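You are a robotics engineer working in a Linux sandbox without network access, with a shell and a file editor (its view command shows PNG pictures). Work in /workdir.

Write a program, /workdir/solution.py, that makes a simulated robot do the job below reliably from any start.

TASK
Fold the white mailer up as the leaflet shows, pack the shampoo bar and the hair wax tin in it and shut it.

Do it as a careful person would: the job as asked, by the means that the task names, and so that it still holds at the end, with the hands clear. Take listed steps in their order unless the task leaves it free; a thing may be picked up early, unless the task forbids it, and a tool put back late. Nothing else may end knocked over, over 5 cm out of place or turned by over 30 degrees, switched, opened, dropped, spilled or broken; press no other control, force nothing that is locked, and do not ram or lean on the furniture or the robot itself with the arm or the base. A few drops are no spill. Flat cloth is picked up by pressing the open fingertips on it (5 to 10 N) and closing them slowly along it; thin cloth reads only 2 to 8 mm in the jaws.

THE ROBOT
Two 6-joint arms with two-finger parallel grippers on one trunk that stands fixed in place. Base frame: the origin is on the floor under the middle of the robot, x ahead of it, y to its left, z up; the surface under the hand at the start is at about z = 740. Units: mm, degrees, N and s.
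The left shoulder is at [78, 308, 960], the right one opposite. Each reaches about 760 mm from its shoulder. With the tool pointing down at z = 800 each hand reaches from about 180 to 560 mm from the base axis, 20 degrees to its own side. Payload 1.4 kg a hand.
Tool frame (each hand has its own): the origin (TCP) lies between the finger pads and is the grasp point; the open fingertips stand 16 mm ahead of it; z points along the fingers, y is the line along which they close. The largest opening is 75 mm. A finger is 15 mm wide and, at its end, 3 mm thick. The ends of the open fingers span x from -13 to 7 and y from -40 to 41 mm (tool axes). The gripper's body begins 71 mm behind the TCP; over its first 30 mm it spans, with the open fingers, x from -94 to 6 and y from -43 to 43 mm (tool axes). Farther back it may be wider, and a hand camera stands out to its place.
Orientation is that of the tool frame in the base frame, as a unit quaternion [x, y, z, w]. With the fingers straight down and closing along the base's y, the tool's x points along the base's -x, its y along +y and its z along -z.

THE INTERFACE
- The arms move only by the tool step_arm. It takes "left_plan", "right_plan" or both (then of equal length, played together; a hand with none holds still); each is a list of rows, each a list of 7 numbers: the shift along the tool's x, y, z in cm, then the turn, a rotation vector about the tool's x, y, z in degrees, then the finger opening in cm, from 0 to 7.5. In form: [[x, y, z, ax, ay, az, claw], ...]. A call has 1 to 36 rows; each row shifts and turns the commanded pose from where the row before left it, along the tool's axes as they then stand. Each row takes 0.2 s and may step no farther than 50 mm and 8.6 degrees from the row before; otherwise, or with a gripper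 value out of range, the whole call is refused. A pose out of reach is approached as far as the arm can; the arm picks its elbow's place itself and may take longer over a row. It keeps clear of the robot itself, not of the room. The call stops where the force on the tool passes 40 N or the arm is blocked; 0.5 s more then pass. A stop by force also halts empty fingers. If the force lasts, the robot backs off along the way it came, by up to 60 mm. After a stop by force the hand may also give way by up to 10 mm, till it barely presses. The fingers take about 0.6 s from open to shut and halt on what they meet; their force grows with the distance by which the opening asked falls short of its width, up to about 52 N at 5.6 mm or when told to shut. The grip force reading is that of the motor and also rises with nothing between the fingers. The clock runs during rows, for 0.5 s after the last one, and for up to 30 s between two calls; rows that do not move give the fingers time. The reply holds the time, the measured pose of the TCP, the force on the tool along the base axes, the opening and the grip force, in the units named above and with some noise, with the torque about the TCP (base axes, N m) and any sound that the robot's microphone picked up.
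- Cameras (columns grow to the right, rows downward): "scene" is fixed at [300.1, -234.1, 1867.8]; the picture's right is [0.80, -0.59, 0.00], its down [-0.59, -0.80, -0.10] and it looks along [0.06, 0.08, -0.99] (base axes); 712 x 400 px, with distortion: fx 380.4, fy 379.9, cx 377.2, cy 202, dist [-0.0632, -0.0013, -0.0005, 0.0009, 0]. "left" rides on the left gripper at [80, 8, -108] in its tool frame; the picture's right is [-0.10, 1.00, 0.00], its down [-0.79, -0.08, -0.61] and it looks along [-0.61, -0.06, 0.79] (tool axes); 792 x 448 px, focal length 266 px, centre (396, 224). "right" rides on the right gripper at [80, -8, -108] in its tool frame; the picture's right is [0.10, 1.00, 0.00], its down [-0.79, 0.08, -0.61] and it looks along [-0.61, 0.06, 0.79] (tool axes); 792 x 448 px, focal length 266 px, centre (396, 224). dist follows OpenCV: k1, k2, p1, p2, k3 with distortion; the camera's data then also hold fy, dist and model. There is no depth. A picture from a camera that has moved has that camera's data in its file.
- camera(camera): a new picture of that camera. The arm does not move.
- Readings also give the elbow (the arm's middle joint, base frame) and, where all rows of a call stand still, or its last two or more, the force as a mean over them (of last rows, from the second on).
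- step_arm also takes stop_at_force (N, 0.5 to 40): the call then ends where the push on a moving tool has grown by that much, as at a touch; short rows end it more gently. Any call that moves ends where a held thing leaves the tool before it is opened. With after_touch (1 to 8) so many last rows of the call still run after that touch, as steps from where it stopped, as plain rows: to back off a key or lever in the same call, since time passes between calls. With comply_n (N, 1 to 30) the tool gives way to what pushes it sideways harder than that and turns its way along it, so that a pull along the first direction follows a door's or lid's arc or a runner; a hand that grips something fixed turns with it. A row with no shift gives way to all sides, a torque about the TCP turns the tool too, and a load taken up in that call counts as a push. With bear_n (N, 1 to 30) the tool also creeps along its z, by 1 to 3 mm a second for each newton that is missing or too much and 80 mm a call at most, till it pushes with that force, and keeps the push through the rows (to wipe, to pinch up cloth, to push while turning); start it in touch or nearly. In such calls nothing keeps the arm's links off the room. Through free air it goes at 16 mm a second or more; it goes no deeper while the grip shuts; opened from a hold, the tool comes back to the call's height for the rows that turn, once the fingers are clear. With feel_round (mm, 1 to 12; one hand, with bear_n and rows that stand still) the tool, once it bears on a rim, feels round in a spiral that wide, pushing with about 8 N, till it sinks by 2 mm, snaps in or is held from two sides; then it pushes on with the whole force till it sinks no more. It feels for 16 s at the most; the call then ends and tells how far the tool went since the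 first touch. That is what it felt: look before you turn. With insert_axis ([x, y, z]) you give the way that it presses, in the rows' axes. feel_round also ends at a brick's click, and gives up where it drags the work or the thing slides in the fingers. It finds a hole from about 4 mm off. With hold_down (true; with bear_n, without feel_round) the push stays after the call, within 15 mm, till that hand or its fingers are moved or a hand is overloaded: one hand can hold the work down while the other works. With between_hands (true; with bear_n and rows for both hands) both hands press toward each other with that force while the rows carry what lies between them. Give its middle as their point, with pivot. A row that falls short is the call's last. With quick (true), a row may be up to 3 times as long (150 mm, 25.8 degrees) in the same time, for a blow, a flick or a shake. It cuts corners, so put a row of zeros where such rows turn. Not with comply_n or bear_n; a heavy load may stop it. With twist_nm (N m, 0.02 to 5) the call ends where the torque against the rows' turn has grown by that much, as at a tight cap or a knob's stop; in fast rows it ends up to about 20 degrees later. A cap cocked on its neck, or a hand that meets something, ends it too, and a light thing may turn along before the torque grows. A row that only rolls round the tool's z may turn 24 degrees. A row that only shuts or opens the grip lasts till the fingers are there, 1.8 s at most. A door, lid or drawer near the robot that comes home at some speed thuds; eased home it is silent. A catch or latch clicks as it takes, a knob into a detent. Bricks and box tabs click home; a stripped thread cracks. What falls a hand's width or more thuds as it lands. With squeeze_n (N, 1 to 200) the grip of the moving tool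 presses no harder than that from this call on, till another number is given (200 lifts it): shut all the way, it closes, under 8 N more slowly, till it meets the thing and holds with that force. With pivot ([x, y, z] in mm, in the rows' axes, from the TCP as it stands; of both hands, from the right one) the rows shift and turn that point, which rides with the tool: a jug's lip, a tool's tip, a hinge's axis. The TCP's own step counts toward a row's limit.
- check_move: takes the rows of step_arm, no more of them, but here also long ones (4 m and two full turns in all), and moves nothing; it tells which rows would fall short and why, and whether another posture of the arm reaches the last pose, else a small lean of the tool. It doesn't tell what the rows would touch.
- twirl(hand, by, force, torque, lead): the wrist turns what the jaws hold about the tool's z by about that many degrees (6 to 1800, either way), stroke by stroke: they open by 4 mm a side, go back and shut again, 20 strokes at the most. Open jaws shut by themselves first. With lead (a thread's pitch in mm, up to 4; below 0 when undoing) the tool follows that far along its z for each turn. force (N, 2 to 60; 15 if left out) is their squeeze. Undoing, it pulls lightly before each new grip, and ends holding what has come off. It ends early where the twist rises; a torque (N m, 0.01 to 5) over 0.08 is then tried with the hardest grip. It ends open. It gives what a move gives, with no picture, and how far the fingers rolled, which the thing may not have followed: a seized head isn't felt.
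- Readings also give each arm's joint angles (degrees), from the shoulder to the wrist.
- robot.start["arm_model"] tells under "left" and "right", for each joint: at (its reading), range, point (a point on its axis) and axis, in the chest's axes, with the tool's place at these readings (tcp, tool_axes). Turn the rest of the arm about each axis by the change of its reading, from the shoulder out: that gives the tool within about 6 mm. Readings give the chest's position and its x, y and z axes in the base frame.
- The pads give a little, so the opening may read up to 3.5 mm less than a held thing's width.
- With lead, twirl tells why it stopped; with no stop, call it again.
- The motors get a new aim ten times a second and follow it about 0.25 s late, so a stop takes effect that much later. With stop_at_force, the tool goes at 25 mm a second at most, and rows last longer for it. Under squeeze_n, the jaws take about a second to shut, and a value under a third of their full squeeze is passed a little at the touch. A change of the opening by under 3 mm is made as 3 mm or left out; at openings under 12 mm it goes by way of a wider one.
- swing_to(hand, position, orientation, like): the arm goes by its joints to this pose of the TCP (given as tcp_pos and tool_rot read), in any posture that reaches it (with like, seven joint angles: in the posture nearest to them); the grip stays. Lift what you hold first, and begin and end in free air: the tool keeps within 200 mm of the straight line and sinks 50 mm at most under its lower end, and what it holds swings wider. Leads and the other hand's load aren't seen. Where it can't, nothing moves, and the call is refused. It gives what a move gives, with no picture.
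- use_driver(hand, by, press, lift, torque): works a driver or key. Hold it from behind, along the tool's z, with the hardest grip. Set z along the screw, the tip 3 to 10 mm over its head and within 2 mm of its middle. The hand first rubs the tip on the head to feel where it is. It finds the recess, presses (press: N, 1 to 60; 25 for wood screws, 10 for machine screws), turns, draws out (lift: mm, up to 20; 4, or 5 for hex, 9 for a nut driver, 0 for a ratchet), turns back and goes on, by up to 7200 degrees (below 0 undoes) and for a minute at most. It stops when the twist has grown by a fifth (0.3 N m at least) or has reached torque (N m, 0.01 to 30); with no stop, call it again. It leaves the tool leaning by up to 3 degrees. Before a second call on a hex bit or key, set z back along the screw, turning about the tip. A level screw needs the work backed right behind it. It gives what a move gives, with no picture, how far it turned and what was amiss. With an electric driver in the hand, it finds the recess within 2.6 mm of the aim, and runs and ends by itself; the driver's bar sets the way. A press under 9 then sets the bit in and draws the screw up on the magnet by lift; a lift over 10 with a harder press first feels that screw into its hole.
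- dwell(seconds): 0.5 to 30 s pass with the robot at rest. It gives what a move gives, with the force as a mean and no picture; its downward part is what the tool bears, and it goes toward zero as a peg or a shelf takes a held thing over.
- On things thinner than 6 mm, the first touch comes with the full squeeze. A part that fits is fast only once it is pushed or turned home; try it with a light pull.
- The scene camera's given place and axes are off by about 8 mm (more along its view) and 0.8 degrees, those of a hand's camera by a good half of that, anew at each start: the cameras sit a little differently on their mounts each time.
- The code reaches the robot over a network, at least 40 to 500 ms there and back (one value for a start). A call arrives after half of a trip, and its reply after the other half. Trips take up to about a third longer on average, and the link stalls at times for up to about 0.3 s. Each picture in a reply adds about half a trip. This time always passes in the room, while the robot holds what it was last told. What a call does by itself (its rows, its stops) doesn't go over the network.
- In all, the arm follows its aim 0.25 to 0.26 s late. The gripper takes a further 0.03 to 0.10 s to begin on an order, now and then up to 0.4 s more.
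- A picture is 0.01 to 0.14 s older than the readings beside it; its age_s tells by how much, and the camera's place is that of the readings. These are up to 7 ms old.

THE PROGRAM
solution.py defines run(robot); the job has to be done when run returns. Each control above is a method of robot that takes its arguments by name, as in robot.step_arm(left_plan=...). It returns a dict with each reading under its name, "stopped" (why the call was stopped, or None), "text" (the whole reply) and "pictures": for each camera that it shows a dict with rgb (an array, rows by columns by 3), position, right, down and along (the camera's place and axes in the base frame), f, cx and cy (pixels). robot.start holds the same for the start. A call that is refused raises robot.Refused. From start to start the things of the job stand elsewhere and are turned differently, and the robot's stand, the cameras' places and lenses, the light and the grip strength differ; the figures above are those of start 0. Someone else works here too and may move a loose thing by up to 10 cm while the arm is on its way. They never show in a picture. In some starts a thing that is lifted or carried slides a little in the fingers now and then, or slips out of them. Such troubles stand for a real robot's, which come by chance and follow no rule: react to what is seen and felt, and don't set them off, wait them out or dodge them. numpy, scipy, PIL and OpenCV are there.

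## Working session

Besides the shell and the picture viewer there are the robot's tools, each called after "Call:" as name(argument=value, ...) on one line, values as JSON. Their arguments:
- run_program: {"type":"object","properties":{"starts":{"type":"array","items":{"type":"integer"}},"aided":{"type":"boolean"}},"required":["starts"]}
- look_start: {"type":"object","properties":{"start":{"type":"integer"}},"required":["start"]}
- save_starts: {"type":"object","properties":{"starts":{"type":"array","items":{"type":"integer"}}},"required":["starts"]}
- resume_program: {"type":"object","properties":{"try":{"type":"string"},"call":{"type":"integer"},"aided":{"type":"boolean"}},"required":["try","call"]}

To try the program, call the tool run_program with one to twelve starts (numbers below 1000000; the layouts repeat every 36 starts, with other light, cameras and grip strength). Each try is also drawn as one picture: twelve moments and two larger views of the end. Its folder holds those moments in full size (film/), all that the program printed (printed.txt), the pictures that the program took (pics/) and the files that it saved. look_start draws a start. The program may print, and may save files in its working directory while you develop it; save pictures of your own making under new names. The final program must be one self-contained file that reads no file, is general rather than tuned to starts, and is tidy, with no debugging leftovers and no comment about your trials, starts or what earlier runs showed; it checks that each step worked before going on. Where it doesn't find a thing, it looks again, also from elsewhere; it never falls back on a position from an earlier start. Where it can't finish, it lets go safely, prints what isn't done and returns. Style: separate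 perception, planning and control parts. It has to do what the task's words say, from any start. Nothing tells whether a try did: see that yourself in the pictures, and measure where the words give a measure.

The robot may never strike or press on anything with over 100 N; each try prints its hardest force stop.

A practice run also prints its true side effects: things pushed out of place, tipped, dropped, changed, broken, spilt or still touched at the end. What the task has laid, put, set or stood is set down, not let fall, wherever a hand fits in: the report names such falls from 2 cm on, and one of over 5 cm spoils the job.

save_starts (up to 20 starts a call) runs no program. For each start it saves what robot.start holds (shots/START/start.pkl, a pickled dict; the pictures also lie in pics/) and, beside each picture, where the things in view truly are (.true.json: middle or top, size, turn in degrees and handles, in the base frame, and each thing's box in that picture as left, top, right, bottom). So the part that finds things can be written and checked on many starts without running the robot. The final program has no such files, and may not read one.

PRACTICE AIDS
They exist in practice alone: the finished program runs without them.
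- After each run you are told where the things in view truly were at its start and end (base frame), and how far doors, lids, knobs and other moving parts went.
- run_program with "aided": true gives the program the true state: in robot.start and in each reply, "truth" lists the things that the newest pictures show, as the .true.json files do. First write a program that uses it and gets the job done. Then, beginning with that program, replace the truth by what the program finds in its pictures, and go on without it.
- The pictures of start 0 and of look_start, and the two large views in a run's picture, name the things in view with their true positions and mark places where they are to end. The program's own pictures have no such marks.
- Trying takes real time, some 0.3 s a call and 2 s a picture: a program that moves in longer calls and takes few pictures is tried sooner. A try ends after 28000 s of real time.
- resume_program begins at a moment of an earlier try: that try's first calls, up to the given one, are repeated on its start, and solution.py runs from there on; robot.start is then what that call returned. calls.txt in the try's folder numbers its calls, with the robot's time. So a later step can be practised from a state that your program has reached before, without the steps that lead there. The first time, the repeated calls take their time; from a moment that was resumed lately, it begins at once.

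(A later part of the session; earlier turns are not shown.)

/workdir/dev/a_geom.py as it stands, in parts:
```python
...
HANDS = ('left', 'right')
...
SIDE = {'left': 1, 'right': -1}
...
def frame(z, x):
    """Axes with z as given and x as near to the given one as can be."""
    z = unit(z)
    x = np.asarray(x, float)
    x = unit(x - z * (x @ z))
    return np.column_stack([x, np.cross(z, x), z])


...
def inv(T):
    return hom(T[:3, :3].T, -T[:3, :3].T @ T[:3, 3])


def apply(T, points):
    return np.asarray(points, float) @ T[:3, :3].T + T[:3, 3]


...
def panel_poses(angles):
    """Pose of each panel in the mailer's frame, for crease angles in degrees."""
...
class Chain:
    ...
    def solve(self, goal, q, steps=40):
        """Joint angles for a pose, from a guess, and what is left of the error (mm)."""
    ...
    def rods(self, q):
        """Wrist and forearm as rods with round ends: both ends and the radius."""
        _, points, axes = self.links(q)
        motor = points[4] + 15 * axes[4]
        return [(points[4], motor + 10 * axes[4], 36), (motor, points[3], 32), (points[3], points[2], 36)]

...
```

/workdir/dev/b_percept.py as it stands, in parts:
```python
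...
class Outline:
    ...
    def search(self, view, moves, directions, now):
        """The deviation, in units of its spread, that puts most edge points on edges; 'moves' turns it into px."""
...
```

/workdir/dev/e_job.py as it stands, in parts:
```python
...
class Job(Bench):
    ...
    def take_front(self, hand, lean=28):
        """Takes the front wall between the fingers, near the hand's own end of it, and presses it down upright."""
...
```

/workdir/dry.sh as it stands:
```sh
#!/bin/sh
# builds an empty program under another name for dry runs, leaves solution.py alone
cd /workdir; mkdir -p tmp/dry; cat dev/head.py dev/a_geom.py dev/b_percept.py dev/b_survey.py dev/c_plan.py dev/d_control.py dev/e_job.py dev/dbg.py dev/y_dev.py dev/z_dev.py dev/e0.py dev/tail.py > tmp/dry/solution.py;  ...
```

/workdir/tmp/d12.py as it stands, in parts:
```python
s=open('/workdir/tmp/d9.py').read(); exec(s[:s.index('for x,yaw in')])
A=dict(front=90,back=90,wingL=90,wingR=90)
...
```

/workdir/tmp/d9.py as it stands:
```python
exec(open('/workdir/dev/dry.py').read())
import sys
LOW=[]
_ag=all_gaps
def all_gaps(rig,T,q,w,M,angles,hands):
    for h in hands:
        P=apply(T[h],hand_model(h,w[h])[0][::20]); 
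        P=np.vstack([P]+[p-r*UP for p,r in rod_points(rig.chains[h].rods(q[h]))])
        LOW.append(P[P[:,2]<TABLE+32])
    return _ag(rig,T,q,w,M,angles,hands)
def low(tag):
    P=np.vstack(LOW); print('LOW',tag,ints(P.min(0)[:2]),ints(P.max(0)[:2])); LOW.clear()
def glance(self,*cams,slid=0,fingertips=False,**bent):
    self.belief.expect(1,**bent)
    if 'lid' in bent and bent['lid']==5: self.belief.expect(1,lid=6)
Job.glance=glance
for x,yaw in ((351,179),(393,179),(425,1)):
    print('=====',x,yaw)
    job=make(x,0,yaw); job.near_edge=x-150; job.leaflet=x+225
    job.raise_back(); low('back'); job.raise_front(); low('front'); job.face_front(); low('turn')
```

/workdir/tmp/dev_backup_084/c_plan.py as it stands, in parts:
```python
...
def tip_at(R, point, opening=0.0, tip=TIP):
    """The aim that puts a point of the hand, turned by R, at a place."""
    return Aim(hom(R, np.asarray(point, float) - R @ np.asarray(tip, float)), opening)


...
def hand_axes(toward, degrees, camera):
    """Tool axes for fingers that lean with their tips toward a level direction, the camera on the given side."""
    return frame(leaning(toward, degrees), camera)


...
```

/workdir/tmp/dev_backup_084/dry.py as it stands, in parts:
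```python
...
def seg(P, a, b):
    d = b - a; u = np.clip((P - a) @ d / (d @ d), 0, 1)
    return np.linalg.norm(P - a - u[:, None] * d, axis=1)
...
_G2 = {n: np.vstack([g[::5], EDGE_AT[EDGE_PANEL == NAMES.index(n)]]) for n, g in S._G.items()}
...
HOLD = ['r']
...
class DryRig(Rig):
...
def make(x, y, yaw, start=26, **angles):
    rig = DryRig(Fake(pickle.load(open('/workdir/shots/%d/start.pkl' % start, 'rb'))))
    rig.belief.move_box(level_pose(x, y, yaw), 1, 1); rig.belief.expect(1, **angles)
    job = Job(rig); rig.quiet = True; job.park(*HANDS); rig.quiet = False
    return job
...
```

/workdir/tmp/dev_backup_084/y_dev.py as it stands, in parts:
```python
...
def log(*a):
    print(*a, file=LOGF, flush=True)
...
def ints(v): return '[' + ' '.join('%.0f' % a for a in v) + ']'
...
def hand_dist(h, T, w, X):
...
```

```bash
cd /workdir && grep -h "blocked" runs/087_start140/texts.txt | sort | uniq -c; grep -h -A34 "^429 step_arm" runs/086_start140/texts.txt | cut -c1-250; grep -rh "blocked" runs/*/printed.txt runs/*/log.txt 2>/dev/null | grep -o "the arm was blocked[^;]*" | sort | uniq -c
```

```text
      1 stopped in row 11 (left hand): the arm was blocked (hand on something outside); the commanded pose is now the measured one
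      1 stopped in row 22 (left hand): the arm was blocked (hand on something outside); the commanded pose is now the measured one
      1 stopped in row 7 (left hand): the arm was blocked (hand on something outside); the commanded pose is now the measured one
429 step_arm {'left_plan': 16} 
 t: 758.6
left_tcp_pos: [374.5, 34.3, 800.7]
left_tool_rot: [0.703, 0.653, -0.147, 0.238]
left_force: [1.1, 0.1, 0.4]
left_wrist_torque: [-0.07, -0.06, -0.02]
left_gripper_width: 2.6
left_grasp_force: 25.6
left_joint angles: [36.3, 27.2, 0.0, 117.2, 10.5, 68.7, -53.1]
left_elbow: [173.0, 217.0, 1195.0]
right_tcp_pos: [334.2, -344.5, 936.5]
right_tool_rot: [-0.116, 0.993, -0.013, -0.014]
right_force: [0.3, -0.4, -1.0]
right_wrist_torque: [0.0, 0.01, 0.0]
right_gripper_width: 75.1
right_grasp_force: 0.1
right_joint angles: [-5.3, 12.2, 0.0, 101.4, 67.8, 91.8, -18.6]
right_elbow: [135.0, -307.0, 1217.8]
left joints allow a turn about the tool's z of: [60.0, -180.0]
the left forearm leant on something, up to 17 N
chest position: [0.0, -0.1, 960.0]
chest axes: [[1.0, 0.0, 0.0], [0.0, 1.0, 0.0], [0.0, 0.0, 1.0]]
stops so far: 5, the hardest at 40 N
stopped in row 16 (left hand): the arm was blocked; the commanded pose is now the measured one
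     12 the arm was blocked
      2 the arm was blocked (hand on something 
      1 the arm was blocked (hand on something o
```

```bash
cd /workdir && python3 - <<'E'
import glob,re,collections
for d in sorted(glob.glob('runs/08[0-6]_start*')):
    try: T=open(d+'/texts.txt').read(); L=open(d+'/log.txt').read()
    except: continue
    names={int(m.group(1)):m.group(2) for m in re.finditer(r'(?m)^(\d+) t\d+ (\w+:\d+)',L)}
    out=[]
    for m in re.finditer(r'(?ms)^(\d+) (step_arm|dwell) (.*?)(?=^\d+ [a-z_]+ \{|\Z)',T):
        for l in m.group(3).split('\n'):
            if 'leant' in l or 'struck' in l or 'touch' in l or 'bump' in l:
                n=int(m.group(1)); k=min([j for j in names if j>=n] or [0])
                out.append('%d %s %s'%(n,names.get(k),l.replace('leant on something, up to','').replace('the ','')))
    if out: print(d[5:], ' | '.join(out)[:900])
E
```

```text
085_start115 282 take_front:1762 left forearm  10 N | 285 fold_ear:1773 left forearm  8 N | 287 fold_ear:1773 left forearm  7 N | 288 fold_ear:1774 left forearm  7 N | 289 fold_ear:1774 left forearm  7 N | 290 fold_ear:1774 left forearm  7 N | 291 fold_ear:1775 left forearm  8 N | 292 bend:1376 left forearm  8 N | 293 bend:1384 left forearm  6 N | 294 fold_ear:1778 left forearm  7 N | 295 fold_ear:1778 left forearm  7 N | 296 fold_ear:1780 left forearm  7 N | 299 fold_ear:1773 left forearm  7 N | 301 fold_ear:1773 left forearm  7 N | 302 fold_ear:1773 left forearm  7 N | 303 fold_ear:1774 left forearm  7 N | 304 fold_ear:1775 left forearm  7 N | 305 bend:1376 left forearm  6 N
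085_start130 270 take_front:1762 left forearm  11 N | 313 raise_side:1817 left forearm  5 N | 552 crease:1915 left forearm  5 N
086_start140 340 raise_side:1835 left forearm  17 N | 366 take_front:1780 left forearm  14 N | 369 line_up_ears:1818 left forearm  12 N | 370 line_up_ears:1819 left forearm  8 N | 371 release:1389 left forearm  6 N | 372 release:1390 left forearm  8 N | 375 raise_side:1832 left forearm  10 N | 377 raise_side:1832 left forearm  10 N | 378 raise_side:1833 left forearm  13 N | 383 raise_side:1835 left forearm  17 N | 409 take_front:1780 left forearm  17 N | 429 take_front:1780 left forearm  17 N
```

```bash
cd /workdir && cat > tmp/d16.py <<'E'
s=open('/workdir/tmp/d9.py').read(); exec(s[:s.index('for x,yaw in')])
DryRig.limit=30
A=dict(front=90,back=88)
for x,y,lid in ((415,0,0),(415,0,8),(415,17,14),(395,0,8),(430,0,8)):
  for hand,lean in (('left',28),('right',28),('left',38)):
    print('=====',x,y,lid,hand,lean)
    job=make(x,y,-90,lid=lid,**A); HOLD[0]=hand[0]
    job.take_front(hand,lean); print(np.degrees(job.rig.arms[hand].q).round())
E
./dry.sh tmp/d16.py | grep -v ":177[0-9]" | sed 's/[lr]:f[0-9]-[a-zA-Z]* -\?[0-9]*@[0-9]//g' | cut -c1-200
```

```text
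===== 415 0 0 left 28
<module>/take_front:1780 margin 58 l j3@1 |  l:rod-tuck 26@0
[ 35.  31. 113.  20.  67. -52.]
===== 415 0 0 right 28
[ 35.  30. 113.  20.  67. -52.]
===== 415 0 0 left 38
<module>/take_front:1780 margin 52 l j3@1 |  l:rod-tuck 28@0
[ 32.  29. 119.   9.  58. -52.]
===== 415 0 8 left 28
<module>/take_front:1780 margin 58 l j3@1 | l:rod-tuck 6@0 
[ 35.  31. 113.  20.  67. -52.]
===== 415 0 8 right 28
<module>/take_front:1780 margin 58 r j3@1 | r:rod-tuck 23@0
[ 35.  30. 113.  20.  67. -52.]
===== 415 0 8 left 38
<module>/take_front:1780 margin 52 l j3@1 | l:rod-tuck 10@0 
[ 32.  29. 119.   9.  58. -52.]
===== 415 17 14 left 28
<module>/take_front:1780 margin 56 l j3@1 | l:rod-tuck -7@0 
[ 33.  29. 115.  20.  67. -54.]
===== 415 17 14 right 28
<module>/take_front:1780 margin 61 r j3@1 | r:rod-tuck 10@0
[ 37.  32. 110.  20.  68. -49.]
===== 415 17 14 left 38
<module>/take_front:1780 margin 50 l j3@1 | l:rod-tuck -1@0 
[ 29.  28. 121.  10.  58. -54.]
===== 395 0 8 left 28
<module>/take_front:1780 margin 54 l j3@1 | l:rod-tuck 8@0 
[ 37.  28. 118.  17.  68. -50.]
===== 395 0 8 right 28
<module>/take_front:1780 margin 54 r j3@1 | r:rod-tuck 24@0
[ 37.  28. 118.  17.  68. -50.]
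===== 395 0 8 left 38
<module>/take_front:1780 margin 47 l j3@1 | l:rod-tuck 11@0 
[ 34.  26. 124.   6.  59. -50.]
===== 430 0 8 left 28
<module>/take_front:1780 margin 61 l j4@1 | l:rod-tuck 5@0 
[ 34.  33. 109.  22.  67. -53.]
===== 430 0 8 right 28
<module>/take_front:1780 margin 61 r j4@1 | r:rod-tuck 23@0
[ 34.  33. 109.  22.  67. -53.]
===== 430 0 8 left 38
<module>/take_front:1780 margin 56 l j3@1 | l:rod-tuck 9@0 
[ 31.  31. 115.  12.  58. -53.]
```

```bash
cd /workdir && cat > tmp/d17.py <<'E'
exec(open('/workdir/dev/dry.py').read())
job=make(415,0,-90,front=90,back=89); M=job.frame()
def gap(hand,aim,lid,M=M):
    c=job.rig.chains[hand]; q,short=c.solve(M@aim.pose,job.rig.arms[hand].q)
    PP=panel_poses(dict(front=90,back=89,lid=lid)); best=(999,)
    for n in ('lid','tuck','wingL','wingR'):
        P=apply(M,apply(PP[n],_G2[n])+[0,0,1.5])
        for i,(a,b,r) in enumerate(c.rods(q)):
            d=seg(P,a,b)-r; best=min(best,(round(d.min()),n,i,tuple(apply(inv(M),P[d.argmin()]).round())))
        d,a,i=hand_dist(hand,M@aim.pose,0,P); best=min(best,(round(d),n,a,()))
    return best,q,short,c
for hand in HANDS:
  s=-SIDE[hand]
  for lean in (10,18,28,38,48):
    aim=tip_at(hand_axes(-s*X,lean,s*X),[s*(65-0.75*lean),-51.5,27],30)
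    b,q,short,c=gap(hand,aim,12)
    print(hand,lean,[gap(hand,aim,l)[0][0] for l in (0,6,12,18)],b[1:3],ints(b[3]),ints(np.degrees(q)),'rods',[ints(apply(inv(M),p)) for p in (c.rods(q)[0][0],c.rods(q)[0][1],c.rods(q)[1][1],c.rods(q)[2][1])])
E
./dry.sh tmp/d17.py; for d in runs/08[56]_start*; do echo $d $(sed -n '/==== .*raise the back/,/==== .*pack the thing on the left/p' $d/log.txt | grep -o " lid=-\?[0-9]*\( \|$\)\|^==== [0-9]* t[0-9]* [a-z]* the [a-z]*" | sed 's/==== [0-9]* t[0-9]* [a-z]* the//' | tr -d '\n'); done
```

```text
left 10 [22, 6, -8, -19] ('tuck', 0) [-3 23 213] [40 37 100 36 82 -49] rods ['[-17 -22 219]', '[-1 -3 222]', '[-48 -58 288]', '[-183 -217 430]']
left 18 [22, 7, -7, -15] ('tuck', 0) [-23 23 213] [38 34 106 28 76 -51] rods ['[-39 -21 223]', '[-24 -2 228]', '[-72 -63 287]', '[-196 -222 438]']
left 28 [22, 7, -7, -14] ('tuck', 0) [-48 23 213] [35 31 113 19 67 -52] rods ['[-66 -21 222]', '[-53 -1 229]', '[-100 -69 281]', '[-210 -226 445]']
left 38 [24, 11, -1, -7] ('tuck', 0) [-60 24 210] [32 30 119 8 58 -52] rods ['[-92 -20 215]', '[-80 -1 224]', '[-127 -75 268]', '[-220 -225 448]']
left 48 [34, 23, 14, 9] ('tuck', 0) [-64 25 205] [29 31 125 -4 49 -51] rods ['[-116 -21 203]', '[-106 -2 214]', '[-150 -82 249]', '[-225 -219 447]']
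right 10 [41, 25, 9, -5] ('tuck', 0) [18 23 213] [40 37 100 36 82 -49] rods ['[17 -22 219]', '[34 -41 216]', '[48 -58 288]', '[183 -217 430]']
right 18 [41, 25, 9, -4] ('tuck', 0) [38 23 213] [38 34 106 28 76 -51] rods ['[39 -21 223]', '[54 -40 218]', '[72 -63 288]', '[196 -222 438]']
runs/085_start115 back lid=27 lid=6 lid=33 lid=21 lid=16 lid=11 lid=7 lid=5 lid=1 lid=8 front mailer left right thing
runs/085_start119 back lid=26 lid=6 lid=32 lid=21 lid=16 lid=9 lid=7 lid=4 lid=-0 lid=6 front mailer left right thing
runs/085_start122 back lid=26 lid=6 lid=38 lid=25 lid=18 lid=12 lid=8 lid=4 lid=1 lid=7 front lid=11 mailer left right lid=8 lid=5 thing
runs/085_start127 back lid=4 lid=34 lid=22 lid=16 lid=11 lid=7 lid=3 lid=-1 lid=5 front mailer left right thing
runs/085_start129 back lid=5 lid=29 lid=19 lid=14 lid=10 lid=6 lid=3 lid=-0 lid=6 front mailer left right thing
runs/085_start130 back lid=28 lid=7 lid=32 lid=21 lid=16 lid=12 lid=9 lid=6 lid=3 lid=11 front mailer left right lid=8 thing
runs/085_start131 back lid=27 lid=7 lid=32 lid=21 lid=15 lid=11 lid=8 lid=5 lid=2 lid=-1 lid=6 front mailer left right thing
runs/085_start132 back lid=5 lid=34 lid=22 lid=17 lid=10 lid=5 lid=2 lid=-2 lid=4 front mailer left right thing
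runs/086_start115 back lid=27 lid=6 lid=32 lid=21 lid=16 lid=10 lid=8 lid=3 lid=0 lid=7 front mailer left lid=3 right lid=6 thing
runs/086_start122 back lid=27 lid=6 lid=33 lid=22 lid=16 lid=11 lid=8 lid=6 lid=2 lid=7 front mailer left right thing
runs/086_start136 back lid=27 lid=6 lid=32 lid=21 lid=16 lid=10 lid=6 lid=4 lid=0 lid=5 front mailer left right lid=2 thing
runs/086_start138 back lid=26 lid=7 lid=31 lid=20 lid=15 lid=9 lid=5 lid=1 lid=6 front mailer left right thing
runs/086_start140 back lid=5 lid=33 lid=22 lid=16 lid=11 lid=8 lid=4 lid=11 front mailer left right lid=8 lid=11 lid=14
runs/086_start141 back lid=5 lid=30 lid=20 lid=15 lid=9 lid=7 lid=3 lid=-0 lid=6 front mailer left right thing
runs/086_start142 back lid=26 lid=6 lid=34 lid=22 lid=17 lid=11 lid=8 lid=4 lid=1 lid=7 front mailer left right thing
runs/086_start143 back lid=9 lid=5 lid=36 lid=23 lid=17 lid=10 lid=7 lid=4 lid=1 lid=6 front mailer left right thing
runs/086_start144 back lid=27 lid=7 lid=35 lid=23 lid=17 lid=11 lid=8 lid=3 lid=-0 lid=5 front mailer left right thingTraceback (most recent call last):
  File "/workdir/tmp/d17.py", line 17, in <module>
    print(hand,lean,[gap(hand,aim,l)[0][0] for l in (0,6,12,18)],b[1:3],ints(b[3]),ints(np.degrees(q)),'rods',[ints(apply(inv(M),p)) for p in (c.rods(q)[0][0],c.rods(q)[0][1],c.rods(q)[1][1],c.rods(q)[2][1])])
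                     ~~~^^^^^^^^^^^^
  File "/workdir/tmp/d17.py", line 10, in gap
    d,a,i=hand_dist(hand,M@aim.pose,0,P); best=min(best,(round(d),n,a,()))
                                               ~~~^^^^^^^^^^^^^^^^^^^^^^^^
TypeError: '<' not supported between instances of 'str' and 'int'
```

```bash
cd /workdir && sed -n '/TROUBLE 258/,/==== .*fold the right/p' runs/086_start115/log.txt | cut -c1-170; grep -h -A22 "^258 step_arm\|^257 step_arm" runs/086_start115/texts.txt | grep "force\|step_arm\|stopped\|joint a" | cut -c1-200
```

```text
#### TROUBLE 258 Trouble('stopped in row 10 (right hand): the force on the tool passed its limit at 40 N (the readings are from after the stop); the commanded pose is now
259 t436 withdraw:1334 l[-82 -1 33] d[-0 -1 -1] F[-1 -2 -1] w9 | 
260 t437 withdraw:1334 l[-80 0 34] d[2 0 -0] F[0 2 0] w26 | 
261 t438 withdraw:1334 l[-79 -33 83] d[4 1 -0] F[1 2 -0] w26 | 
262 t440 withdraw:1334 l[-81 -35 172] d[2 1 0] F[1 0 -2] w26 | 
263 t442 withdraw:1334 l[-83 -40 246] d[1 1 1] F[0 -2 -2] w26 | 
264 t444 withdraw:1337 l[-345 -82 249] d[2 1 -6] F[0 -4 -2] w75 | 
265 t445 withdraw:1337 l[-347 -85 179] d[-1 -1 -1] F[0 -2 2] w75 | 
266 t447 withdraw:1334 r[43 -53 31] d[4 -4 -2] F[1 0 0] w3 | box[416 -1 741 -90 0]
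267 t448 withdraw:1334 r[43 -54 30] d[5 -5 -3] F[1 -1 1] w19 | 
268 t449 withdraw:1334 r[72 -52 81] d[6 -3 -5] F[-0 0 -3] w19 | 
269 t451 withdraw:1334 r[70 -50 168] d[3 -1 -6] F[-1 5 0] w19 | 
270 t453 withdraw:1334 r[71 -51 240] d[-0 -2 -5] F[1 1 -1] w19 | 
271 t455 withdraw:1337 r[334 -76 257] d[0 1 2] F[-1 -4 -4] w75 | 
272 t456 withdraw:1337 r[334 -76 183] d[0 -0 3] F[-1 0 1] w75 | 
  G 273-275 attempt:2074 slr 0.91/662 8.0s B[409 -5 -90] err[-6.5 -3.9 -0.4] topL=106/70 innerL=63/108 | 
276 t469 take_front:1777 r[66 -54 67] d[3 -2 -2] F[-0 -0 1] w30 | 
  G 277-277 take_front:1777 r 0.84/86 0.1s B[408 -4 -91] err[-7.6 -3.0 -0.6] topL=106/70 innerL=62/108 | 
278 t470 take_front:1777 r[63 -54 67] d[1 -2 -2] F[1 -1 1] w30 | 
279 t471 take_front:1778 r[43 -51 33] d[-1 1 -0] F[2 -2 1] w30 | 
280 t472 take_front:1779 r[42 -50 33] d[-2 2 -0] F[-1 0 0] w2 | box[418 -2 742 -90 0]
281 t476 take_front:1780 r[47 -54 28] d[3 -3 -5] F[-1 0 19] w3 | 
  G 282-283 fold_side:1897 ls 0.89/302 0.2s B[410 -6 -91] err[-8.1 -5.0 -0.7] innerL=64/108 topL=102/70 | 
284 t480 line_up_ears:1818 l[-73 12 14] d[-1 0 1] F[-2 -2 1] w50 | 
285 t483 line_up_ears:1819 l[-82 12 12] d[-2 -0 -1] F[1 1 -0] w9 | 
286 t485 release:1389 l[-82 12 12] d[-2 0 -1] F[1 1 0] w30 | innerL=102 topL=77
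287 t487 release:1390 l[-78 -15 88] d[2 1 -1] F[0 0 -1] w30 | 
  G 288-289 line_up_ears:1822 ls 0.88/126 0.2s B[409 -4 -91] err[-8.6 -3.4 -0.8] topL=102/77 innerL=64/102 | 
290 t490 raise_side:1832 l[-237 -15 28] d[1 -0 0] F[2 -3 -0] w0 | 
  G 291-291 raise_side:1832 l 0.87/188 0.1s B[409 -3 -90] err[-9.0 -0.9 -0.1] innerL=64/101 topL=102/78 | 
292 t491 raise_side:1832 l[-237 -16 28] d[1 -1 -0] F[-1 2 -1] w0 | 
293 t495 raise_side:1833 r[48 -52 42] d[0 1 -0] F[-3 2 -2] w3 | box[416 -2 754 -90 6]
294 t496 get_under:1654 l[-240 -14 34] d[-1 1 0] F[-0 0 -1] w0 | 
295 t497 get_under:1655 l[-225 -15 8] d[-1 0 0] F[-1 4 -1] w0 | 
296 t498 get_under:1655 l[-223 -16 7] d[1 -1 -1] F[-0 1 -0] w0 | 
297 t499 get_under:1655 l[-223 -15 8] d[0 -0 0] F[0 -0 -0] w0 | 
298 t502 get_under:1656 l[-194 -14 2] d[-1 1 0] F[-1 -2 1] w0 | 
299 t506 raise_side:1835 r[48 -57 28] d[5 -5 -5] F[0 2 19] w3 | box[416 -3 742 -90 0]
  G 300-300 raise_side:1837 l 0.63/182 0.1s B[407 -5 -90] err[-9.5 -2.4 -0.1] outerL=1/90 innerL=6/100 topL=107/79 | 
301 t511 raise_side:1838 l[-76 -17 114] d[4 -2 3] F[-0 4 0] w0 | 
302 t515 roll_over:1862 l[-65 -12 47] d[3 -12 -11] F[-3 1 1] w62 | 
   ** 303 heard: click
303 t520 roll_over:1863 l[-71 -16 21] d[4 -16 -10] F[-4 -2 -1] w21 | innerL=99 topL=80 back=88
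304 t523 roll_over:1866 l[-77 -13 22] d[-3 -13 -12] F[4 4 -4] w10 | box[417 -5 743 -91 2]
305 t524 draw_down:1882 l[-79 -14 20] d[1 -14 -12] F[-1 -2 0] w9 | 
306 t527 draw_down:1883 l[-79 -18 17] d[1 -18 -15] F[3 3 7] w9 | 
307 t530 draw_down:1882 l[-79 -14 20] d[1 -14 -12] F[0 1 1] w9 | 
308 t534 draw_down:1883 l[-80 -23 12] d[-0 -23 -20] F[2 2 16] w9 | box[417 -4 741 -91 0]
309 t538 draw_down:1881 l[-80 -0 32] d[2 0 0] F[-2 -1 1] w19 | 
310 t540 draw_down:1882 l[-79 0 32] d[3 1 0] F[1 1 0] w15 | 
311 t545 draw_down:1883 l[-79 -12 14] d[2 -12 -18] F[2 5 16] w15 | 
312 t550 draw_down:1881 l[-81 -3 24] d[1 -3 -8] F[-0 2 -2] w19 | 
313 t552 draw_down:1882 l[-80 -4 24] d[1 -3 -8] F[-1 1 -0] w14 | box[415 -3 742 -89 0]
314 t556 draw_down:1883 l[-81 -18 6] d[1 -18 -26] F[3 5 12] w15 | 
315 t561 draw_down:1881 l[-81 -6 25] d[0 -5 -7] F[1 0 -1] w19 | box[413 -1 742 -88 0] innerL=96 topL=83
316 t563 draw_down:1882 l[-83 -5 25] d[-1 -5 -7] F[-1 -1 -0] w14 | 
317 t568 draw_down:1883 l[-81 -23 3] d[1 -23 -29] F[-0 5 18] w13 | 
318 t573 release:1389 l[-81 -6 24] d[1 -6 -8] F[-1 -0 -1] w30 | lid=3
319 t575 release:1390 l[-73 -36 126] d[0 -0 -0] F[-0 -0 -2] w30 | 
320 t578 press_wall:1890 l[-80 7 73] d[-1 -1 1] F[-3 -3 2] w0 | 
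  G 321-321 press_wall:1890 l 0.88/142 0.1s B[405 -6 -88] err[-7.0 -5.6 -0.9] topL=90/84 innerL=90/95 | 
322 t579 press_wall:1890 l[-79 8 71] d[1 -0 -1] F[1 1 -1] w0 | 
323 t580 press_wall:1890 l[-79 8 72] d[1 -0 0] F[1 2 -0] w0 | 
324 t583 press_wall:1891 l[-82 -4 54] d[-2 -12 -10] F[-0 -1 20] w0 | topL=94 innerL=85
325 t587 let_go:1383 l[-78 7 76] d[1 -1 0] F[-1 0 -3] w0 | 
326 t589 let_go:1384 l[-109 -27 117] d[1 -0 0] F[3 2 -2] w0 | 
327 t593 release:1389 r[39 -50 33] d[-0 -0 -0] F[1 -2 0] w30 | box[415 -1 741 -89 0]
328 t595 release:1390 r[60 -49 114] d[0 1 1] F[-0 0 -1] w30 | 
329 t598 fold_side:1912 l[-348 -62 179] d[-0 0 -1] F[2 -3 -1] w75 r[330 -89 179] d[-1 -2 -1] F[-3 -7 -3] w75 | 
  G 333-335 fold_side:1918 slr 0.87/651 0.3s B[407 -4 -90] err[-8.0 -3.2 -0.7] topL=90/94 innerL=90/85 | 
==== 335 t598 fold the right wall
257 step_arm {'left_plan': 13, 'squeeze_n': 18} 
left_force: [2.6, -0.6, 1.7]
left_grasp_force: 14.6
left_joint angles: [37.1, 25.5, 0.0, 124.3, -6.1, 105.6, 36.5]
right_force: [-1.2, -3.5, 22.7]
right_grasp_force: 30.1
right_joint angles: [34.9, 29.2, 0.0, 115.5, 16.5, 65.7, -50.3]
258 step_arm {'left_plan': 11, 'squeeze_n': 18} 
left_force: [-0.3, 0.8, -1.8]
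left_grasp_force: 34.2
left_joint angles: [38.4, 26.0, 0.0, 122.6, -2.7, 109.9, 35.4]
right_force: [3.0, 1.7, 4.5]
right_grasp_force: 29.7
right_joint angles: [34.9, 28.6, 0.0, 115.3, 15.4, 65.2, -50.3]
stopped in row 10 (right hand): the force on the tool passed its limit at 40 N (the readings are from after the stop); the commanded pose is now the measured one
```

```bash
cd /workdir && for d in runs/07[5-9]_start* runs/08[0-6]_start*; do [ -f $d/log.txt ] && grep -A1 "!! STOP" $d/log.txt | grep -v "^--" | paste - - | sed "s|^|${d:5} |" | sed 's/(the readings.*measured one//; s/the force on the tool passed its limit at//; s/; the commanded pose is now the measured one//' | cut -c1-210; done | grep -v "086_start140.*blocked"; grep -h -A22 "^65 step_arm" runs/086_start142/texts.txt | cut -c1-200
```

```text
075_start13    !! STOP a pose was out of reach	162 t330 bend:1326 l[45 -64 22] d[25 -49 -3] F[1 -1 -4] w0 | 
075_start13    !! STOP a pose was out of reach	205 t415 withdraw:1272 l[39 -42 45] d[-0 -0 0] F[1 1 -1] w0 | 
075_start26    !! STOP a pose was out of reach	347 t654 withdraw:1272 l[-339 -89 268] d[-1 -1 -14] F[0 1 -0] w75 MARGIN0 | 
077_start5    !! STOP stopped in row 10 (left hand): the held thing left the tool	37 t42 set_aside:1488 l[-82 -367 27] d[80 87 4] F[-5 2 -2] w31 | bar[312 314 750 177 0]
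077_start5    !! STOP stopped in row 7 (left hand): the held thing left the tool	63 t69 set_aside:1488 l[-140 -368 24] d[117 49 1] F[7 -0 1] w25 | bar[355 348 750 178 0]
081_start18    !! STOP stopped in row 9 (left hand):  40 N 	119 t183 get_under:1634 l[0 285 17] d[0 5 10] F[3 3 -2] w39 | 
081_start31    !! STOP stopped in row 9 (right hand):  40 N 	107 t168 get_under:1634 r[-0 285 18] d[-0 5 10] F[1 -1 1] w39 | 
081_start8    !! STOP stopped in row 9 (left hand):  40 N 	118 t181 get_under:1634 l[-0 285 19] d[-0 5 11] F[-0 1 0] w42 | 
085_start130    !! STOP stopped in row 9 (right hand): the held thing left the tool	464 t985 fetch:1567 r[327 57 27] d[145 71 1] F[1 -3 1] w30 | tin[462 -378 749 -4 0]
085_start130    !! STOP stopped in row 5 (right hand): the held thing left the tool	494 t1020 fetch:1567 r[297 48 28] d[115 62 2] F[1 -3 1] w32 | tin[455 -347 749 -2 0]
086_start115    !! STOP stopped in row 10 (right hand):  40 N 	258 t434 roll_over:1866 l[-82 -0 34] d[-4 -0 1] F[-1 -0 -2] w9 | box[422 0 742 -90 0] innerL=109 topL=71
086_start140    !! STOP stopped in row 19 (left hand):  40 N 	211 t365 fold_ear:1791 l[-131 -64 39] d[-5 7 16] F[-1 2 -1] w3 | 
086_start142    !! STOP stopped in row 30 (left hand):  40 N 	65 t95 drag:1430 l[-240 43 2] d[36 85 -1] F[-0 -0 1] w0 r[49 159 -0] d[142 -62 -3] F[1 0 -0] w0 | box[380 -67 741 -47 0]
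65 step_arm {'left_plan': 36, 'right_plan': 36} 
 t: 94.7
left_tcp_pos: [397.5, 132.1, 758.4]
left_tool_rot: [0.23, 0.971, 0.003, -0.064]
left_force: [-0.1, 0.1, 0.7]
left_wrist_torque: [-0.01, -0.05, 0.05]
left_gripper_width: 0.0
left_grasp_force: 0.0
left_joint angles: [26.0, 53.5, 0.0, 80.2, 53.5, 88.7, -0.7]
left_elbow: [269.0, 198.1, 1117.0]
right_tcp_pos: [532.7, -147.0, 757.2]
right_tool_rot: [-0.156, 0.971, 0.01, 0.179]
right_force: [0.2, -0.7, -0.3]
right_wrist_torque: [-0.07, 0.03, -0.02]
right_gripper_width: 0.0
right_grasp_force: 31.2
right_joint angles: [18.7, 53.4, 0.0, 78.6, 27.5, 92.2, 0.0]
right_elbow: [280.1, -226.1, 1116.8]
left joints allow a turn about the tool's z of: [120.0, -120.0]
right joints allow a turn about the tool's z of: [120.0, -120.0]
chest position: [-0.1, -0.2, 960.0]
chest axes: [[1.0, 0.0, 0.0], [0.0, 1.0, 0.0], [0.0, 0.0, 1.0]]
stops so far: 1, the hardest at 40 N
```

```bash
cd /workdir && cat > tmp/tk.py <<'E'
import glob,re,sys
for pat in sys.argv[1:]:
  for d in sorted(glob.glob('runs/%s*'%pat)):
    try: L=open(d+'/log.txt').read()
    except: continue
    if 'shut the lid' not in L: continue
    pre,post=L.split('shut the lid',1)
    cur={k:float(([0]+re.findall(r' %s=(-?\d+)(?= |\n)'%k,pre))[-1]) for k in ('lid','tuck')}; out=['%d/%d'%(cur['lid'],cur['tuck'])]
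    for l in post.split('\n'):
        if 'DONE' in l: break
        if '####' in l: out.append('##')
        t=l.split('|')[-1]; ch=False
        for k in cur:
            m=re.search(r' %s=(-?\d+)(?= |$)'%k,t)
            if m: cur[k]=float(m.group(1)); ch=True
        if ch and cur['lid']>33: out.append('%d/%d'%(cur['lid'],cur['tuck']))
    print(d[5:],' '.join(out))
E
python3 tmp/tk.py 085 086; sed -n '/==== .*shut the lid/,$p' runs/086_start138/log.txt | grep follow | cut -c1-130
```

```text
085_start119 -6/58 34/58 40/69 40/72 44/91 51/100 58/107 68/111 74/111 71/102 82/96 92/88
085_start127 -4/56 36/56 36/74 39/95 47/101 55/107 55/111 64/111 70/111 70/104 82/97 92/88
085_start129 -6/56 35/56 35/74 39/92 46/100 53/116 60/116 66/116 66/106 70/106 84/95 92/88
085_start130 -8/59 35/59 35/69 43/86 51/96 58/106 66/106 66/109 74/109 74/103 85/94 92/88
085_start131 -6/58 36/58 36/72 42/90 49/99 55/108 65/112 70/112 70/105 73/105 84/96 92/88
085_start132 -4/57 35/57 35/72 42/88 51/97 58/105 68/113 71/113 71/104 74/104 83/96 92/88
086_start115 -5/56 37/70 42/88 49/94 49/97 56/102 56/113 53/126 60/126 67/126 67/105 77/100 91/88
086_start122 -6/57 37/71 43/92 52/96 57/102 57/112 57/126 62/126 69/126 69/105 72/105 85/95 92/88
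086_start136 -6/58 34/58 38/70 38/73 42/96 49/102 54/109 54/122 57/122 66/122 74/122 74/101 78/101 78/99 91/88
086_start138 -5/57 34/57 39/70 43/87 52/98 58/98 58/101 58/115 60/115 69/115 77/115 72/101 76/101 81/97 91/88
086_start141 -7/59 36/66 36/83 38/74 49/54 49/51 53/47 68/25 72/22 81/12 89/-8 89/1 70/12 56/12
086_start142 -5/58 36/74 41/89 48/102 53/107 53/122 62/122 70/122 70/105 74/102 83/96 92/88
086_start143 -5/59 34/62 36/72 42/95 48/105 52/109 54/109 54/125 61/125 69/125 69/105 72/105 84/95 92/88
086_start144 -4/58 35/58 38/69 44/85 50/94 58/105 58/119 65/119 72/119 72/102 80/99 92/88
497 t1087 follow:1410 l[31 20 162] d[1 -2 0] F[2 5 1] w75 | lid=2
498 t1089 follow:1410 l[32 -12 159] d[2 2 5] F[-0 -3 2] w75 | lid=24 back=91
499 t1091 follow:1410 l[32 -12 156] d[2 2 2] F[-1 -2 2] w75 | 
500 t1092 follow:1410 l[29 -13 153] d[-1 1 -1] F[2 9 1] w50 | lid=31
501 t1094 follow:1410 l[29 -20 142] d[-1 -1 -0] F[1 4 1] w50 | lid=34
502 t1096 follow:1410 l[31 -21 129] d[1 -3 0] F[1 3 2] w50 | tuck=70 lid=39
503 t1098 follow:1410 l[29 -17 115] d[-1 -1 0] F[1 1 3] w50 | tuck=87 lid=43
504 t1100 follow:1410 l[28 -17 101] d[-2 -3 -1] F[-1 -1 3] w50 | tuck=98 lid=52
505 t1102 follow:1410 l[29 -18 93] d[-1 -8 -1] F[-2 -3 7] w50 | lid=58
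506 t1103 follow:1410 l[28 -18 91] d[-1 -7 -2] F[-3 -3 7] w50 | tuck=101
507 t1105 follow:1410 l[28 -17 91] d[-2 -7 -2] F[-3 -3 9] w50 | 
508 t1106 follow:1410 l[28 -15 91] d[-1 -8 -2] F[-1 -1 6] w42 | tuck=115
509 t1108 follow:1410 l[28 -15 90] d[-2 -8 -2] F[-3 -4 7] w42 | 
510 t1109 follow:1410 l[28 -14 90] d[-2 -7 -3] F[-3 -3 8] w42 | lid=60
511 t1111 follow:1410 l[28 -17 80] d[-2 -7 -5] F[-1 -2 6] w42 | lid=69
512 t1112 follow:1410 l[28 -17 80] d[-2 -7 -5] F[-1 -2 5] w42 | 
513 t1114 follow:1410 l[28 -17 80] d[-2 -7 -5] F[-2 -3 5] w42 | 
514 t1115 follow:1410 l[28 -18 71] d[-2 -6 -7] F[-0 -4 6] w42 | lid=77 back=89
515 t1117 follow:1410 l[28 -18 71] d[-2 -6 -7] F[-1 -4 5] w42 | 
516 t1118 follow:1410 l[28 -18 71] d[-2 -6 -7] F[-1 -5 4] w42 | box[422 4 741 -89 0]
517 t1120 follow:1410 l[24 -29 76] d[-6 3 -4] F[0 6 -1] w50 | tuck=101 lid=72
518 t1122 follow:1410 l[24 -29 76] d[-6 3 -4] F[-1 3 0] w50 | 
519 t1123 follow:1410 l[25 -30 77] d[-5 3 -4] F[-1 2 -0] w50 | 
520 t1125 follow:1410 l[34 -54 77] d[4 -6 -1] F[2 2 0] w50 | lid=76
521 t1126 follow:1410 l[33 -54 77] d[3 -7 -1] F[0 0 -0] w50 | 
522 t1128 follow:1410 l[32 -53 77] d[2 -6 -1] F[0 0 0] w50 | 
523 t1130 follow:1410 l[32 -50 69] d[2 2 3] F[1 2 1] w50 | tuck=97 lid=81
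```

```bash
cd /workdir && cat dev/b_percept.py | sed -n 130,445p
```

```text
        uv = view.pixels(seen_at)
        tangent = view.pixels(apply(to_camera, world + 0.5 * np.cross(normal, out))) - uv
        n = tangent[:, ::-1] * [1, -1] / (np.linalg.norm(tangent, axis=1, keepdims=True) + 1e-9)
        spread = ((view.pixels(apply(to_camera, world + 0.5 * out)) - uv) * n).sum(1) * 2
        n *= np.sign(spread)[:, None]
        cut = EDGE_ACROSS < 0
        keep = (seen_at[:, 2] > 25) & view.within(uv) & (np.abs(spread) > 0.12) & ((normal * ray).sum(1) < -0.15)
        keep &= cut | (face[EDGE_ACROSS] != face[EDGE_PANEL])
        keep &= view.sample(hidden, uv) > distance
        k = np.nonzero(keep)[0]
        own = EDGE_PANEL[k]
        lean = (3.0 / np.abs(spread[k]))[:, None] * out[k]
        free = first_panel(poses, eye, world[k] - np.minimum(1, 3 / np.linalg.norm(lean, axis=1))[:, None] * lean, own)
        beyond = first_panel(poses, eye, world[k] + 1.5 * lean, own)
        seen = free > 1 - 2.0 / distance[k]
        core = cut[k] & (-(out[k] * ray[k]).sum(1) * CARD * view.f[0] / distance[k] > 1.2)
        clear = np.isinf(beyond)
        level = np.abs(beyond - 1) * distance[k] < 2.0
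        use = seen & (clear | ((beyond > 1) & ~level))
        k = k[use]
        self.index, self.panel = k, EDGE_PANEL[k]
        self.world, self.local, self.uv, self.n = world[k], seen_at[k], uv[k], n[k]
        self.core, self.facing = core[use], normal[k, 2]

    def evidence(self, view, reach):
        """Offsets across the edges (px), and how much each looks like the border of white card."""
        s = np.arange(-reach - 3, reach + 3.1, 0.5)
        line = self.uv[:, None] + s[None, :, None] * self.n[:, None]
        shade, cool = view.sample(view.shade, line), view.sample(view.cool, line)
        darker, warmer = (c[:, 4:-8] - c[:, 8:-4] for c in (shade, cool))
        within = [(c[:, :-12] + c[:, 2:-10]) / 2 for c in (shade, cool)]
        white = np.interp(self.facing, [-0.4, 0.2], [0.0, 0.17])[:, None]
        card = ramp(within[0], -1.25, -0.95) * ramp(within[1], white - 0.09, white) * ramp(within[1], 0.55, 0.42)
        darker = np.where(darker > 0, darker, np.where(self.core[:, None], 0, 0.6 * darker))
        return s[6:-6], card * np.hypot(darker, 1.3 * np.maximum(warmer, 0)) * view.within(line[:, 6:-6], 1)

    def peaks(self, view, reach):
        """As evidence, but only where it is strongest along the line, and from 0 to 1."""
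        s, strength = self.evidence(view, reach)
        peak = np.zeros(strength.shape, bool)
        peak[:, 1:-1] = (strength[:, 1:-1] >= strength[:, :-2]) & (strength[:, 1:-1] > strength[:, 2:])
        return s, strength, peak * ramp(strength, 0.035, 0.2)

    def match(self, view, reach):
        """For each edge point: the offset of the edge in the picture (px), and whether there is one."""
        s, strength, peaks = self.peaks(view, reach)
        score = peaks * np.exp(-0.5 * (s / (0.7 * reach)) ** 2)
        i, k = np.arange(len(score)), np.clip(score.argmax(1), 1, len(s) - 2)
        a, b, c = strength[i, k - 1], strength[i, k], strength[i, k + 1]
        return s[k] + 0.5 * np.clip(0.5 * (a - c) / np.minimum(a - 2 * b + c, -1e-6), -1, 1), peaks[i, k] > 0.1

    def search(self, view, moves, directions, now):
        """The deviation, in units of its spread, that puts most edge points on edges; 'moves' turns it into px."""
        spread = np.linalg.norm(moves, axis=1)
        s, _, peaks = self.peaks(view, int(np.clip(3 * np.percentile(spread, 97), 6, 60)))
        rows, best = np.arange(len(peaks)), now
        for blur in [b for b in (12, 6, 3) if b < 1.5 * np.median(spread)] + [1.5]:
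            gain = cv2.GaussianBlur(cv2.dilate(np.sqrt(peaks).astype(np.float32), np.ones((1, int(blur) * 2 + 1))), (0, 1), blur)
            gain[:, [0, -1]] = 0
            for u in [*directions, *directions]:
                along = moves @ u
                n = int(min(7 * np.abs(along).max() / blur, 60))
                tried = best + np.linspace(-3.5, 3.5, 2 * n + 1)[:, None] * u * (n > 0)
                k = np.clip(np.round(2 * ((tried - now) @ moves.T - s[0])), 0, len(s) - 1).astype(int)
                best = tried[(gain[rows, k].sum(1) - 0.5 * (tried ** 2).sum(1)).argmax()]
        return best


class Fit:
    """For each edge point that should be in view: its panel, and whether it was found."""

    def __init__(self, panels=(), found=()):
        self.panels, self.found = np.array(panels, int), np.array(found, bool)

    def __add__(self, other):
        return Fit(np.r_[self.panels, other.panels], np.r_[self.found, other.found])

    def of(self, panel):
        """The part that tells about one crease."""
        moved = np.isin(self.panels, [NAMES.index(name) for name in carried_by(panel)])
        return Fit(self.panels[moved], self.found[moved])

    def score(self):
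        return self.found.sum() - 1.3 * (~self.found).sum()

    def confirms(self, share):
        return len(self.found) >= 10 and self.found.mean() >= share

    def denies(self, share, points=10):
        return len(self.found) >= points and self.found.mean() < share


class Belief:
    """Joint estimate of the arms' and cameras' errors, the mailer's pose and its crease angles."""
    ARM = np.r_[np.radians([0.5, 0.5, 0.7, 2.5, 2.0, 3.0] + [0.4] * 6 + [0.7] * 4), 8, 8, 3,
                np.radians([0.45] * 3), 3, 3, 6]
    SCENE = np.r_[np.radians([0.8] * 3), 8, 8, 16]
    WANDER = np.r_[np.radians([0.04] * 3 + [0.1] * 3), 0.3, 0.3, 0.3]
    JITTER = np.r_[np.radians([0.15] * 3), 0.6, 0.6, 0.6]
    PART = {'left': slice(0, 25), 'right': slice(25, 50), 'scene': slice(50, 56)}
    BOX, ANGLES = slice(56, 62), slice(62, 62 + len(FOLDS))
    TIP_CORNER = np.array([6.0, 0.8, 15.0])
    locked = ()

    def __init__(self, chains):
        self.chains = chains
        box = np.r_[1, 1, 0.5, 0.001, 0.001, 0.01]
        self.P = np.diag(np.r_[self.ARM, self.ARM, self.SCENE, box, [0.1] * len(FOLDS)] ** 2)
        self.x = np.zeros(len(self.P))
        self.x[self.BOX][2] = TABLE + CARD / 2

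    def tool(self, hand, pose, q, x=None):
        """Where a hand truly is when it reads this pose and these joint angles."""
        e, chain = (self.x if x is None else x)[self.PART[hand]], self.chains[hand]
        T, points, axes = chain.links(q)
        dq = e[:6] + e[6:12] * (q - np.radians([0, 45, 90, 45, 90, 0]))
        dq[1:5] += e[12:16] * np.cross(axes, T[:3, 3] - points)[1:5, 2] / 300
        return hom(t=e[16:19]) @ chain.forward(q + dq) @ inv(T) @ pose

    def reading_for(self, hand, goal, q):
        """The pose that a hand has to read to be truly at the goal, its joint angles, and the shortfall."""
        pose = goal
        for _ in range(3):
            q, short = self.chains[hand].solve(pose, q)
            pose = inv(self.tool(hand, np.eye(4), q)) @ goal
        q, short = self.chains[hand].solve(pose, q)
        return pose, q, short

    def mount(self, name, x):
        e = x[self.PART[name]][-6:]
        return hom(rotv(e[:3]), e[3:])

    def camera(self, view, x=None):
        x = self.x if x is None else x
        if view.name == 'scene':
            return view.nominal @ self.mount('scene', x)
        reading = view.readings[view.name]
        return self.tool(view.name, reading.pose, reading.q, x) @ camera_mount(view.name) @ self.mount(view.name, x)

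    def box(self, x=None):
        b = (self.x if x is None else x)[self.BOX]
        return hom(rotv([b[3], b[4], 0]) @ rotv([0, 0, b[5]]), b[:3])

    def angles(self, x=None):
        return dict(zip(FOLDS, (self.x if x is None else x)[self.ANGLES]))

    def copy(self):
        twin = copy.copy(self)
        twin.x, twin.P = self.x.copy(), self.P.copy()
        return twin

    def frame(self):
        """The mailer's frame, with z counted from the table."""
        x, y, _, _, _, yaw = self.x[self.BOX]
        return level_pose(x, y, np.degrees(yaw))

    def loosen(self, sigma, sigma_yaw, sigma_angles=0.0):
        i = np.r_[self.BOX.start + np.array([0, 1, 5]), self.ANGLES]
        creases = [0 if name in self.locked else sigma_angles for name in FOLDS]
        self.P[i, i] += np.r_[sigma, sigma, np.radians(sigma_yaw), creases] ** 2
        return self

    def move_box(self, pose, sigma, sigma_yaw):
        self.x[self.BOX.start + np.array([0, 1, 5])] = pose[0, 3], pose[1, 3], np.radians(yaw_of(pose))
        return self.loosen(sigma, sigma_yaw)

    def expect(self, sigma, **angles):
        for name, value in angles.items():
            i = self.ANGLES.start + FOLDS.index(name)
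            self.P[i, :] = self.P[:, i] = 0
            self.x[i], self.P[i, i] = value, sigma ** 2
        return self

    def lock(self, *names):
        """Takes these creases to stay at a right angle from now on."""
        self.locked += names
        self.expect(0.3, **dict.fromkeys(names, 89.7))

    def wander(self, hand):
        """Allows for an arm's errors not being quite the same in each posture."""
        i = self.PART[hand].start + np.r_[0:6, 16:19]
        self.P[i, i] += self.WANDER ** 2

    def correct(self, J, residual, sigma):
        gain = self.P @ J.T @ np.linalg.inv(J @ self.P @ J.T + sigma ** 2 * np.eye(len(J)))
        self.x = self.x + gain @ residual
        self.P = self.P - gain @ J @ self.P
        self.P = (self.P + self.P.T) / 2

    def derivative(self, function, part):
        """Numeric derivative of a function of the state, for one part of the state."""
        at = function(self.x)
        J = np.zeros((len(at), len(self.x)))
        for i in range(part.start, part.stop):
            x = self.x.copy()
            x[i] += 1e-4
            J[:, i] = (function(x) - at) / 1e-4
        return at, J

    def see_fingertips(self, view):
        """Ties a hand's camera to its open fingertips; tells whether both were found."""
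        hand = view.name
        tips = np.array([(self.TIP_CORNER + [0, view.readings[hand].opening / 2, 0]) * [1, s, 1] for s in (-1, 1)])

        def project(x, points=tips):
            return view.pixels(apply(inv(camera_mount(hand) @ self.mount(hand, x)), points)).ravel()

        ends, roots = project(self.x).reshape(2, 2), project(self.x, tips - [0, 0, 16]).reshape(2, 2)
        found = [find_fingertip(view, e, unit(e - r)) for e, r in zip(ends, roots)]
        if found[0] is None or found[1] is None:
            return False
        at, J = self.derivative(project, self.PART[hand])
        residual = np.concatenate(found) - at
        if residual @ np.linalg.solve(J @ self.P @ J.T + np.eye(4), residual) > 25:
            return False
        self.correct(J, residual, 0.5)
        return True

    def robot_depth(self, view, camera):
        """For each pixel the distance of the nearest piece of a hand or forearm, with some room round it."""
        depth = np.full(view.shade.shape, 1e6, np.float32)
        pieces = []
        for hand, reading in view.readings.items():
            T = inv(camera) @ self.tool(hand, reading.pose, reading.q)
            hulls = hand_hulls(hand, reading.opening)
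            pieces += [apply(T, h) for h in (hulls[:-2] if hand == view.name else hulls)]
            if hand != view.name:
                joints = apply(inv(camera), self.chains[hand].links(reading.q)[1])
                ball = 45 * np.array([[1, 0, 0], [0, 1, 0], [0.7, 0.7, 0], [0.7, -0.7, 0]])
                ball = np.vstack([ball, -ball])
                pieces += [np.vstack([a + ball, b + ball]) for a, b in zip(joints[1:], joints[2:])]
        for piece in sorted(pieces, key=lambda p: -np.linalg.norm(p, axis=1).min()):
            ahead = piece[piece[:, 2] > 15]
            if len(ahead) > 2:
                hull = cv2.convexHull(np.clip(view.pixels(ahead), -5e3, 5e3).astype(np.int32))
                cv2.fillConvexPoly(depth, hull, float(np.linalg.norm(piece, axis=1).min()))
        return cv2.erode(depth, np.ones((9, 9), np.uint8))

    def edge_jacobians(self, view, camera, edges, x):
        """How the edge points move across their edges with the camera's pose and with the mailer's state."""
        g = np.stack([((view.pixels(edges.local + 0.1 * d) - edges.uv) * edges.n).sum(1) * 10 for d in np.eye(3)], 1)
        by_camera = -np.hstack([np.cross(edges.local, g), g])
        g = g @ camera[:3, :3].T
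        by_state = np.zeros((len(g), len(x)))
        by_state[:, self.BOX] = np.hstack([g, np.cross(edges.world - x[self.BOX][:3], g)])
        for j, name in enumerate(FOLDS):
            _, point, out, _ = PANELS[name]
            T = edges.poses[j + 1]
            swing = np.cross(T[:3, :3] @ [out[1], -out[0], 0], edges.world - apply(T, [*point, 0]))
            by_state[:, self.ANGLES.start + j] = np.radians((swing * g).sum(1)) * MOVES_WITH[edges.panel, j]
        return by_camera, by_state

    def see_mailer(self, view, searches=2):
        """Fits the mailer's edges in a picture, and learns from that if enough of them are found."""
        n = len(self.x)
        base = self.camera(view)

        def shift(x):
            D = inv(base) @ self.camera(view, x)
            return np.r_[logr(D[:3, :3]), D[:3, 3]]

        link = self.derivative(shift, self.PART[view.name])[1]
        root = np.diag(np.r_[np.zeros(n), self.JITTER])
        root[:n, :n] = np.linalg.cholesky(self.P)
        loose = np.vstack([root[self.ANGLES], root[self.BOX][[0, 1, 5]]])
        deviation = np.zeros(n + 6)
        for reach in [0] * searches + [4, 3, 3]:
            z = np.r_[self.x, np.zeros(6)] + root @ deviation
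            camera = self.camera(view, z[:n]) @ hom(rotv(z[n:n + 3]), z[n + 3:])
            edges = Outline(view, camera, self.box(z[:n]), self.angles(z[:n]), self.robot_depth(view, camera))
            if len(edges.index) < 12:
                return Fit()
            by_camera, by_state = self.edge_jacobians(view, camera, edges, z[:n])
            moves = np.hstack([by_state + by_camera @ link, by_camera]) @ root
            if not reach:
                directions = [*np.linalg.svd(moves, full_matrices=False)[2][:10], *map(unit, loose)]
                deviation = edges.search(view, moves, directions, deviation)
                continue
            offset, found = edges.match(view, reach)
            step = np.zeros(n + 6)
            for scale in (2.0, 1.4, 1.0, 0.8, 0.7):
                w = found / (1 + ((offset - moves @ step) / scale) ** 2) ** 2
                information = np.eye(n + 6) + (moves * w[:, None]).T @ moves
                step = np.linalg.solve(information, (moves * w[:, None]).T @ offset - deviation)
            deviation = deviation + step
        fit = Fit(edges.panel, found & (np.abs(offset - moves @ step) < 1.5))
        if fit.confirms(0.55):
            self.x = self.x + (root @ deviation)[:n]
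            self.P = (root @ np.linalg.solve(information, root.T))[:n, :n]
            self.P = (self.P + self.P.T) / 2
        return fit

    def see(self, views, searches=2):
        return sum((self.see_mailer(view, searches) for view in views), Fit())

    def take_best(self, views, guesses, enough=2.0):
        """Becomes the guess that fits the views best, or the first that fits well enough."""
        best = None
        for guess in guesses:
            fit = guess.see(views, 3)
            if best is None or fit.score() > best.score():
                best, self.x, self.P = fit, guess.x, guess.P
            if best.confirms(enough):
                break
        return best

    def otherwise_bent(self, panel):
        """Guesses for a crease that is not as it was thought to be."""
        return (self.copy().expect(7, **{panel: angle}) for angle in range(0, 131, 16))

    def elsewhere(self):
        """Guesses for a mailer that is not where it was thought to be, the nearest first."""
        yield self.copy().loosen(10, 4, 3)
        for yaw in (0, 25, -25):
            for x, y in [(0, 0)] + arc(0, 0, 70, 0, 300, 6):
                yield self.copy().move_box(self.frame() @ hom(turn(UP, yaw), [x, y, 0]), 25, 8).loosen(0, 0, 2)
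```

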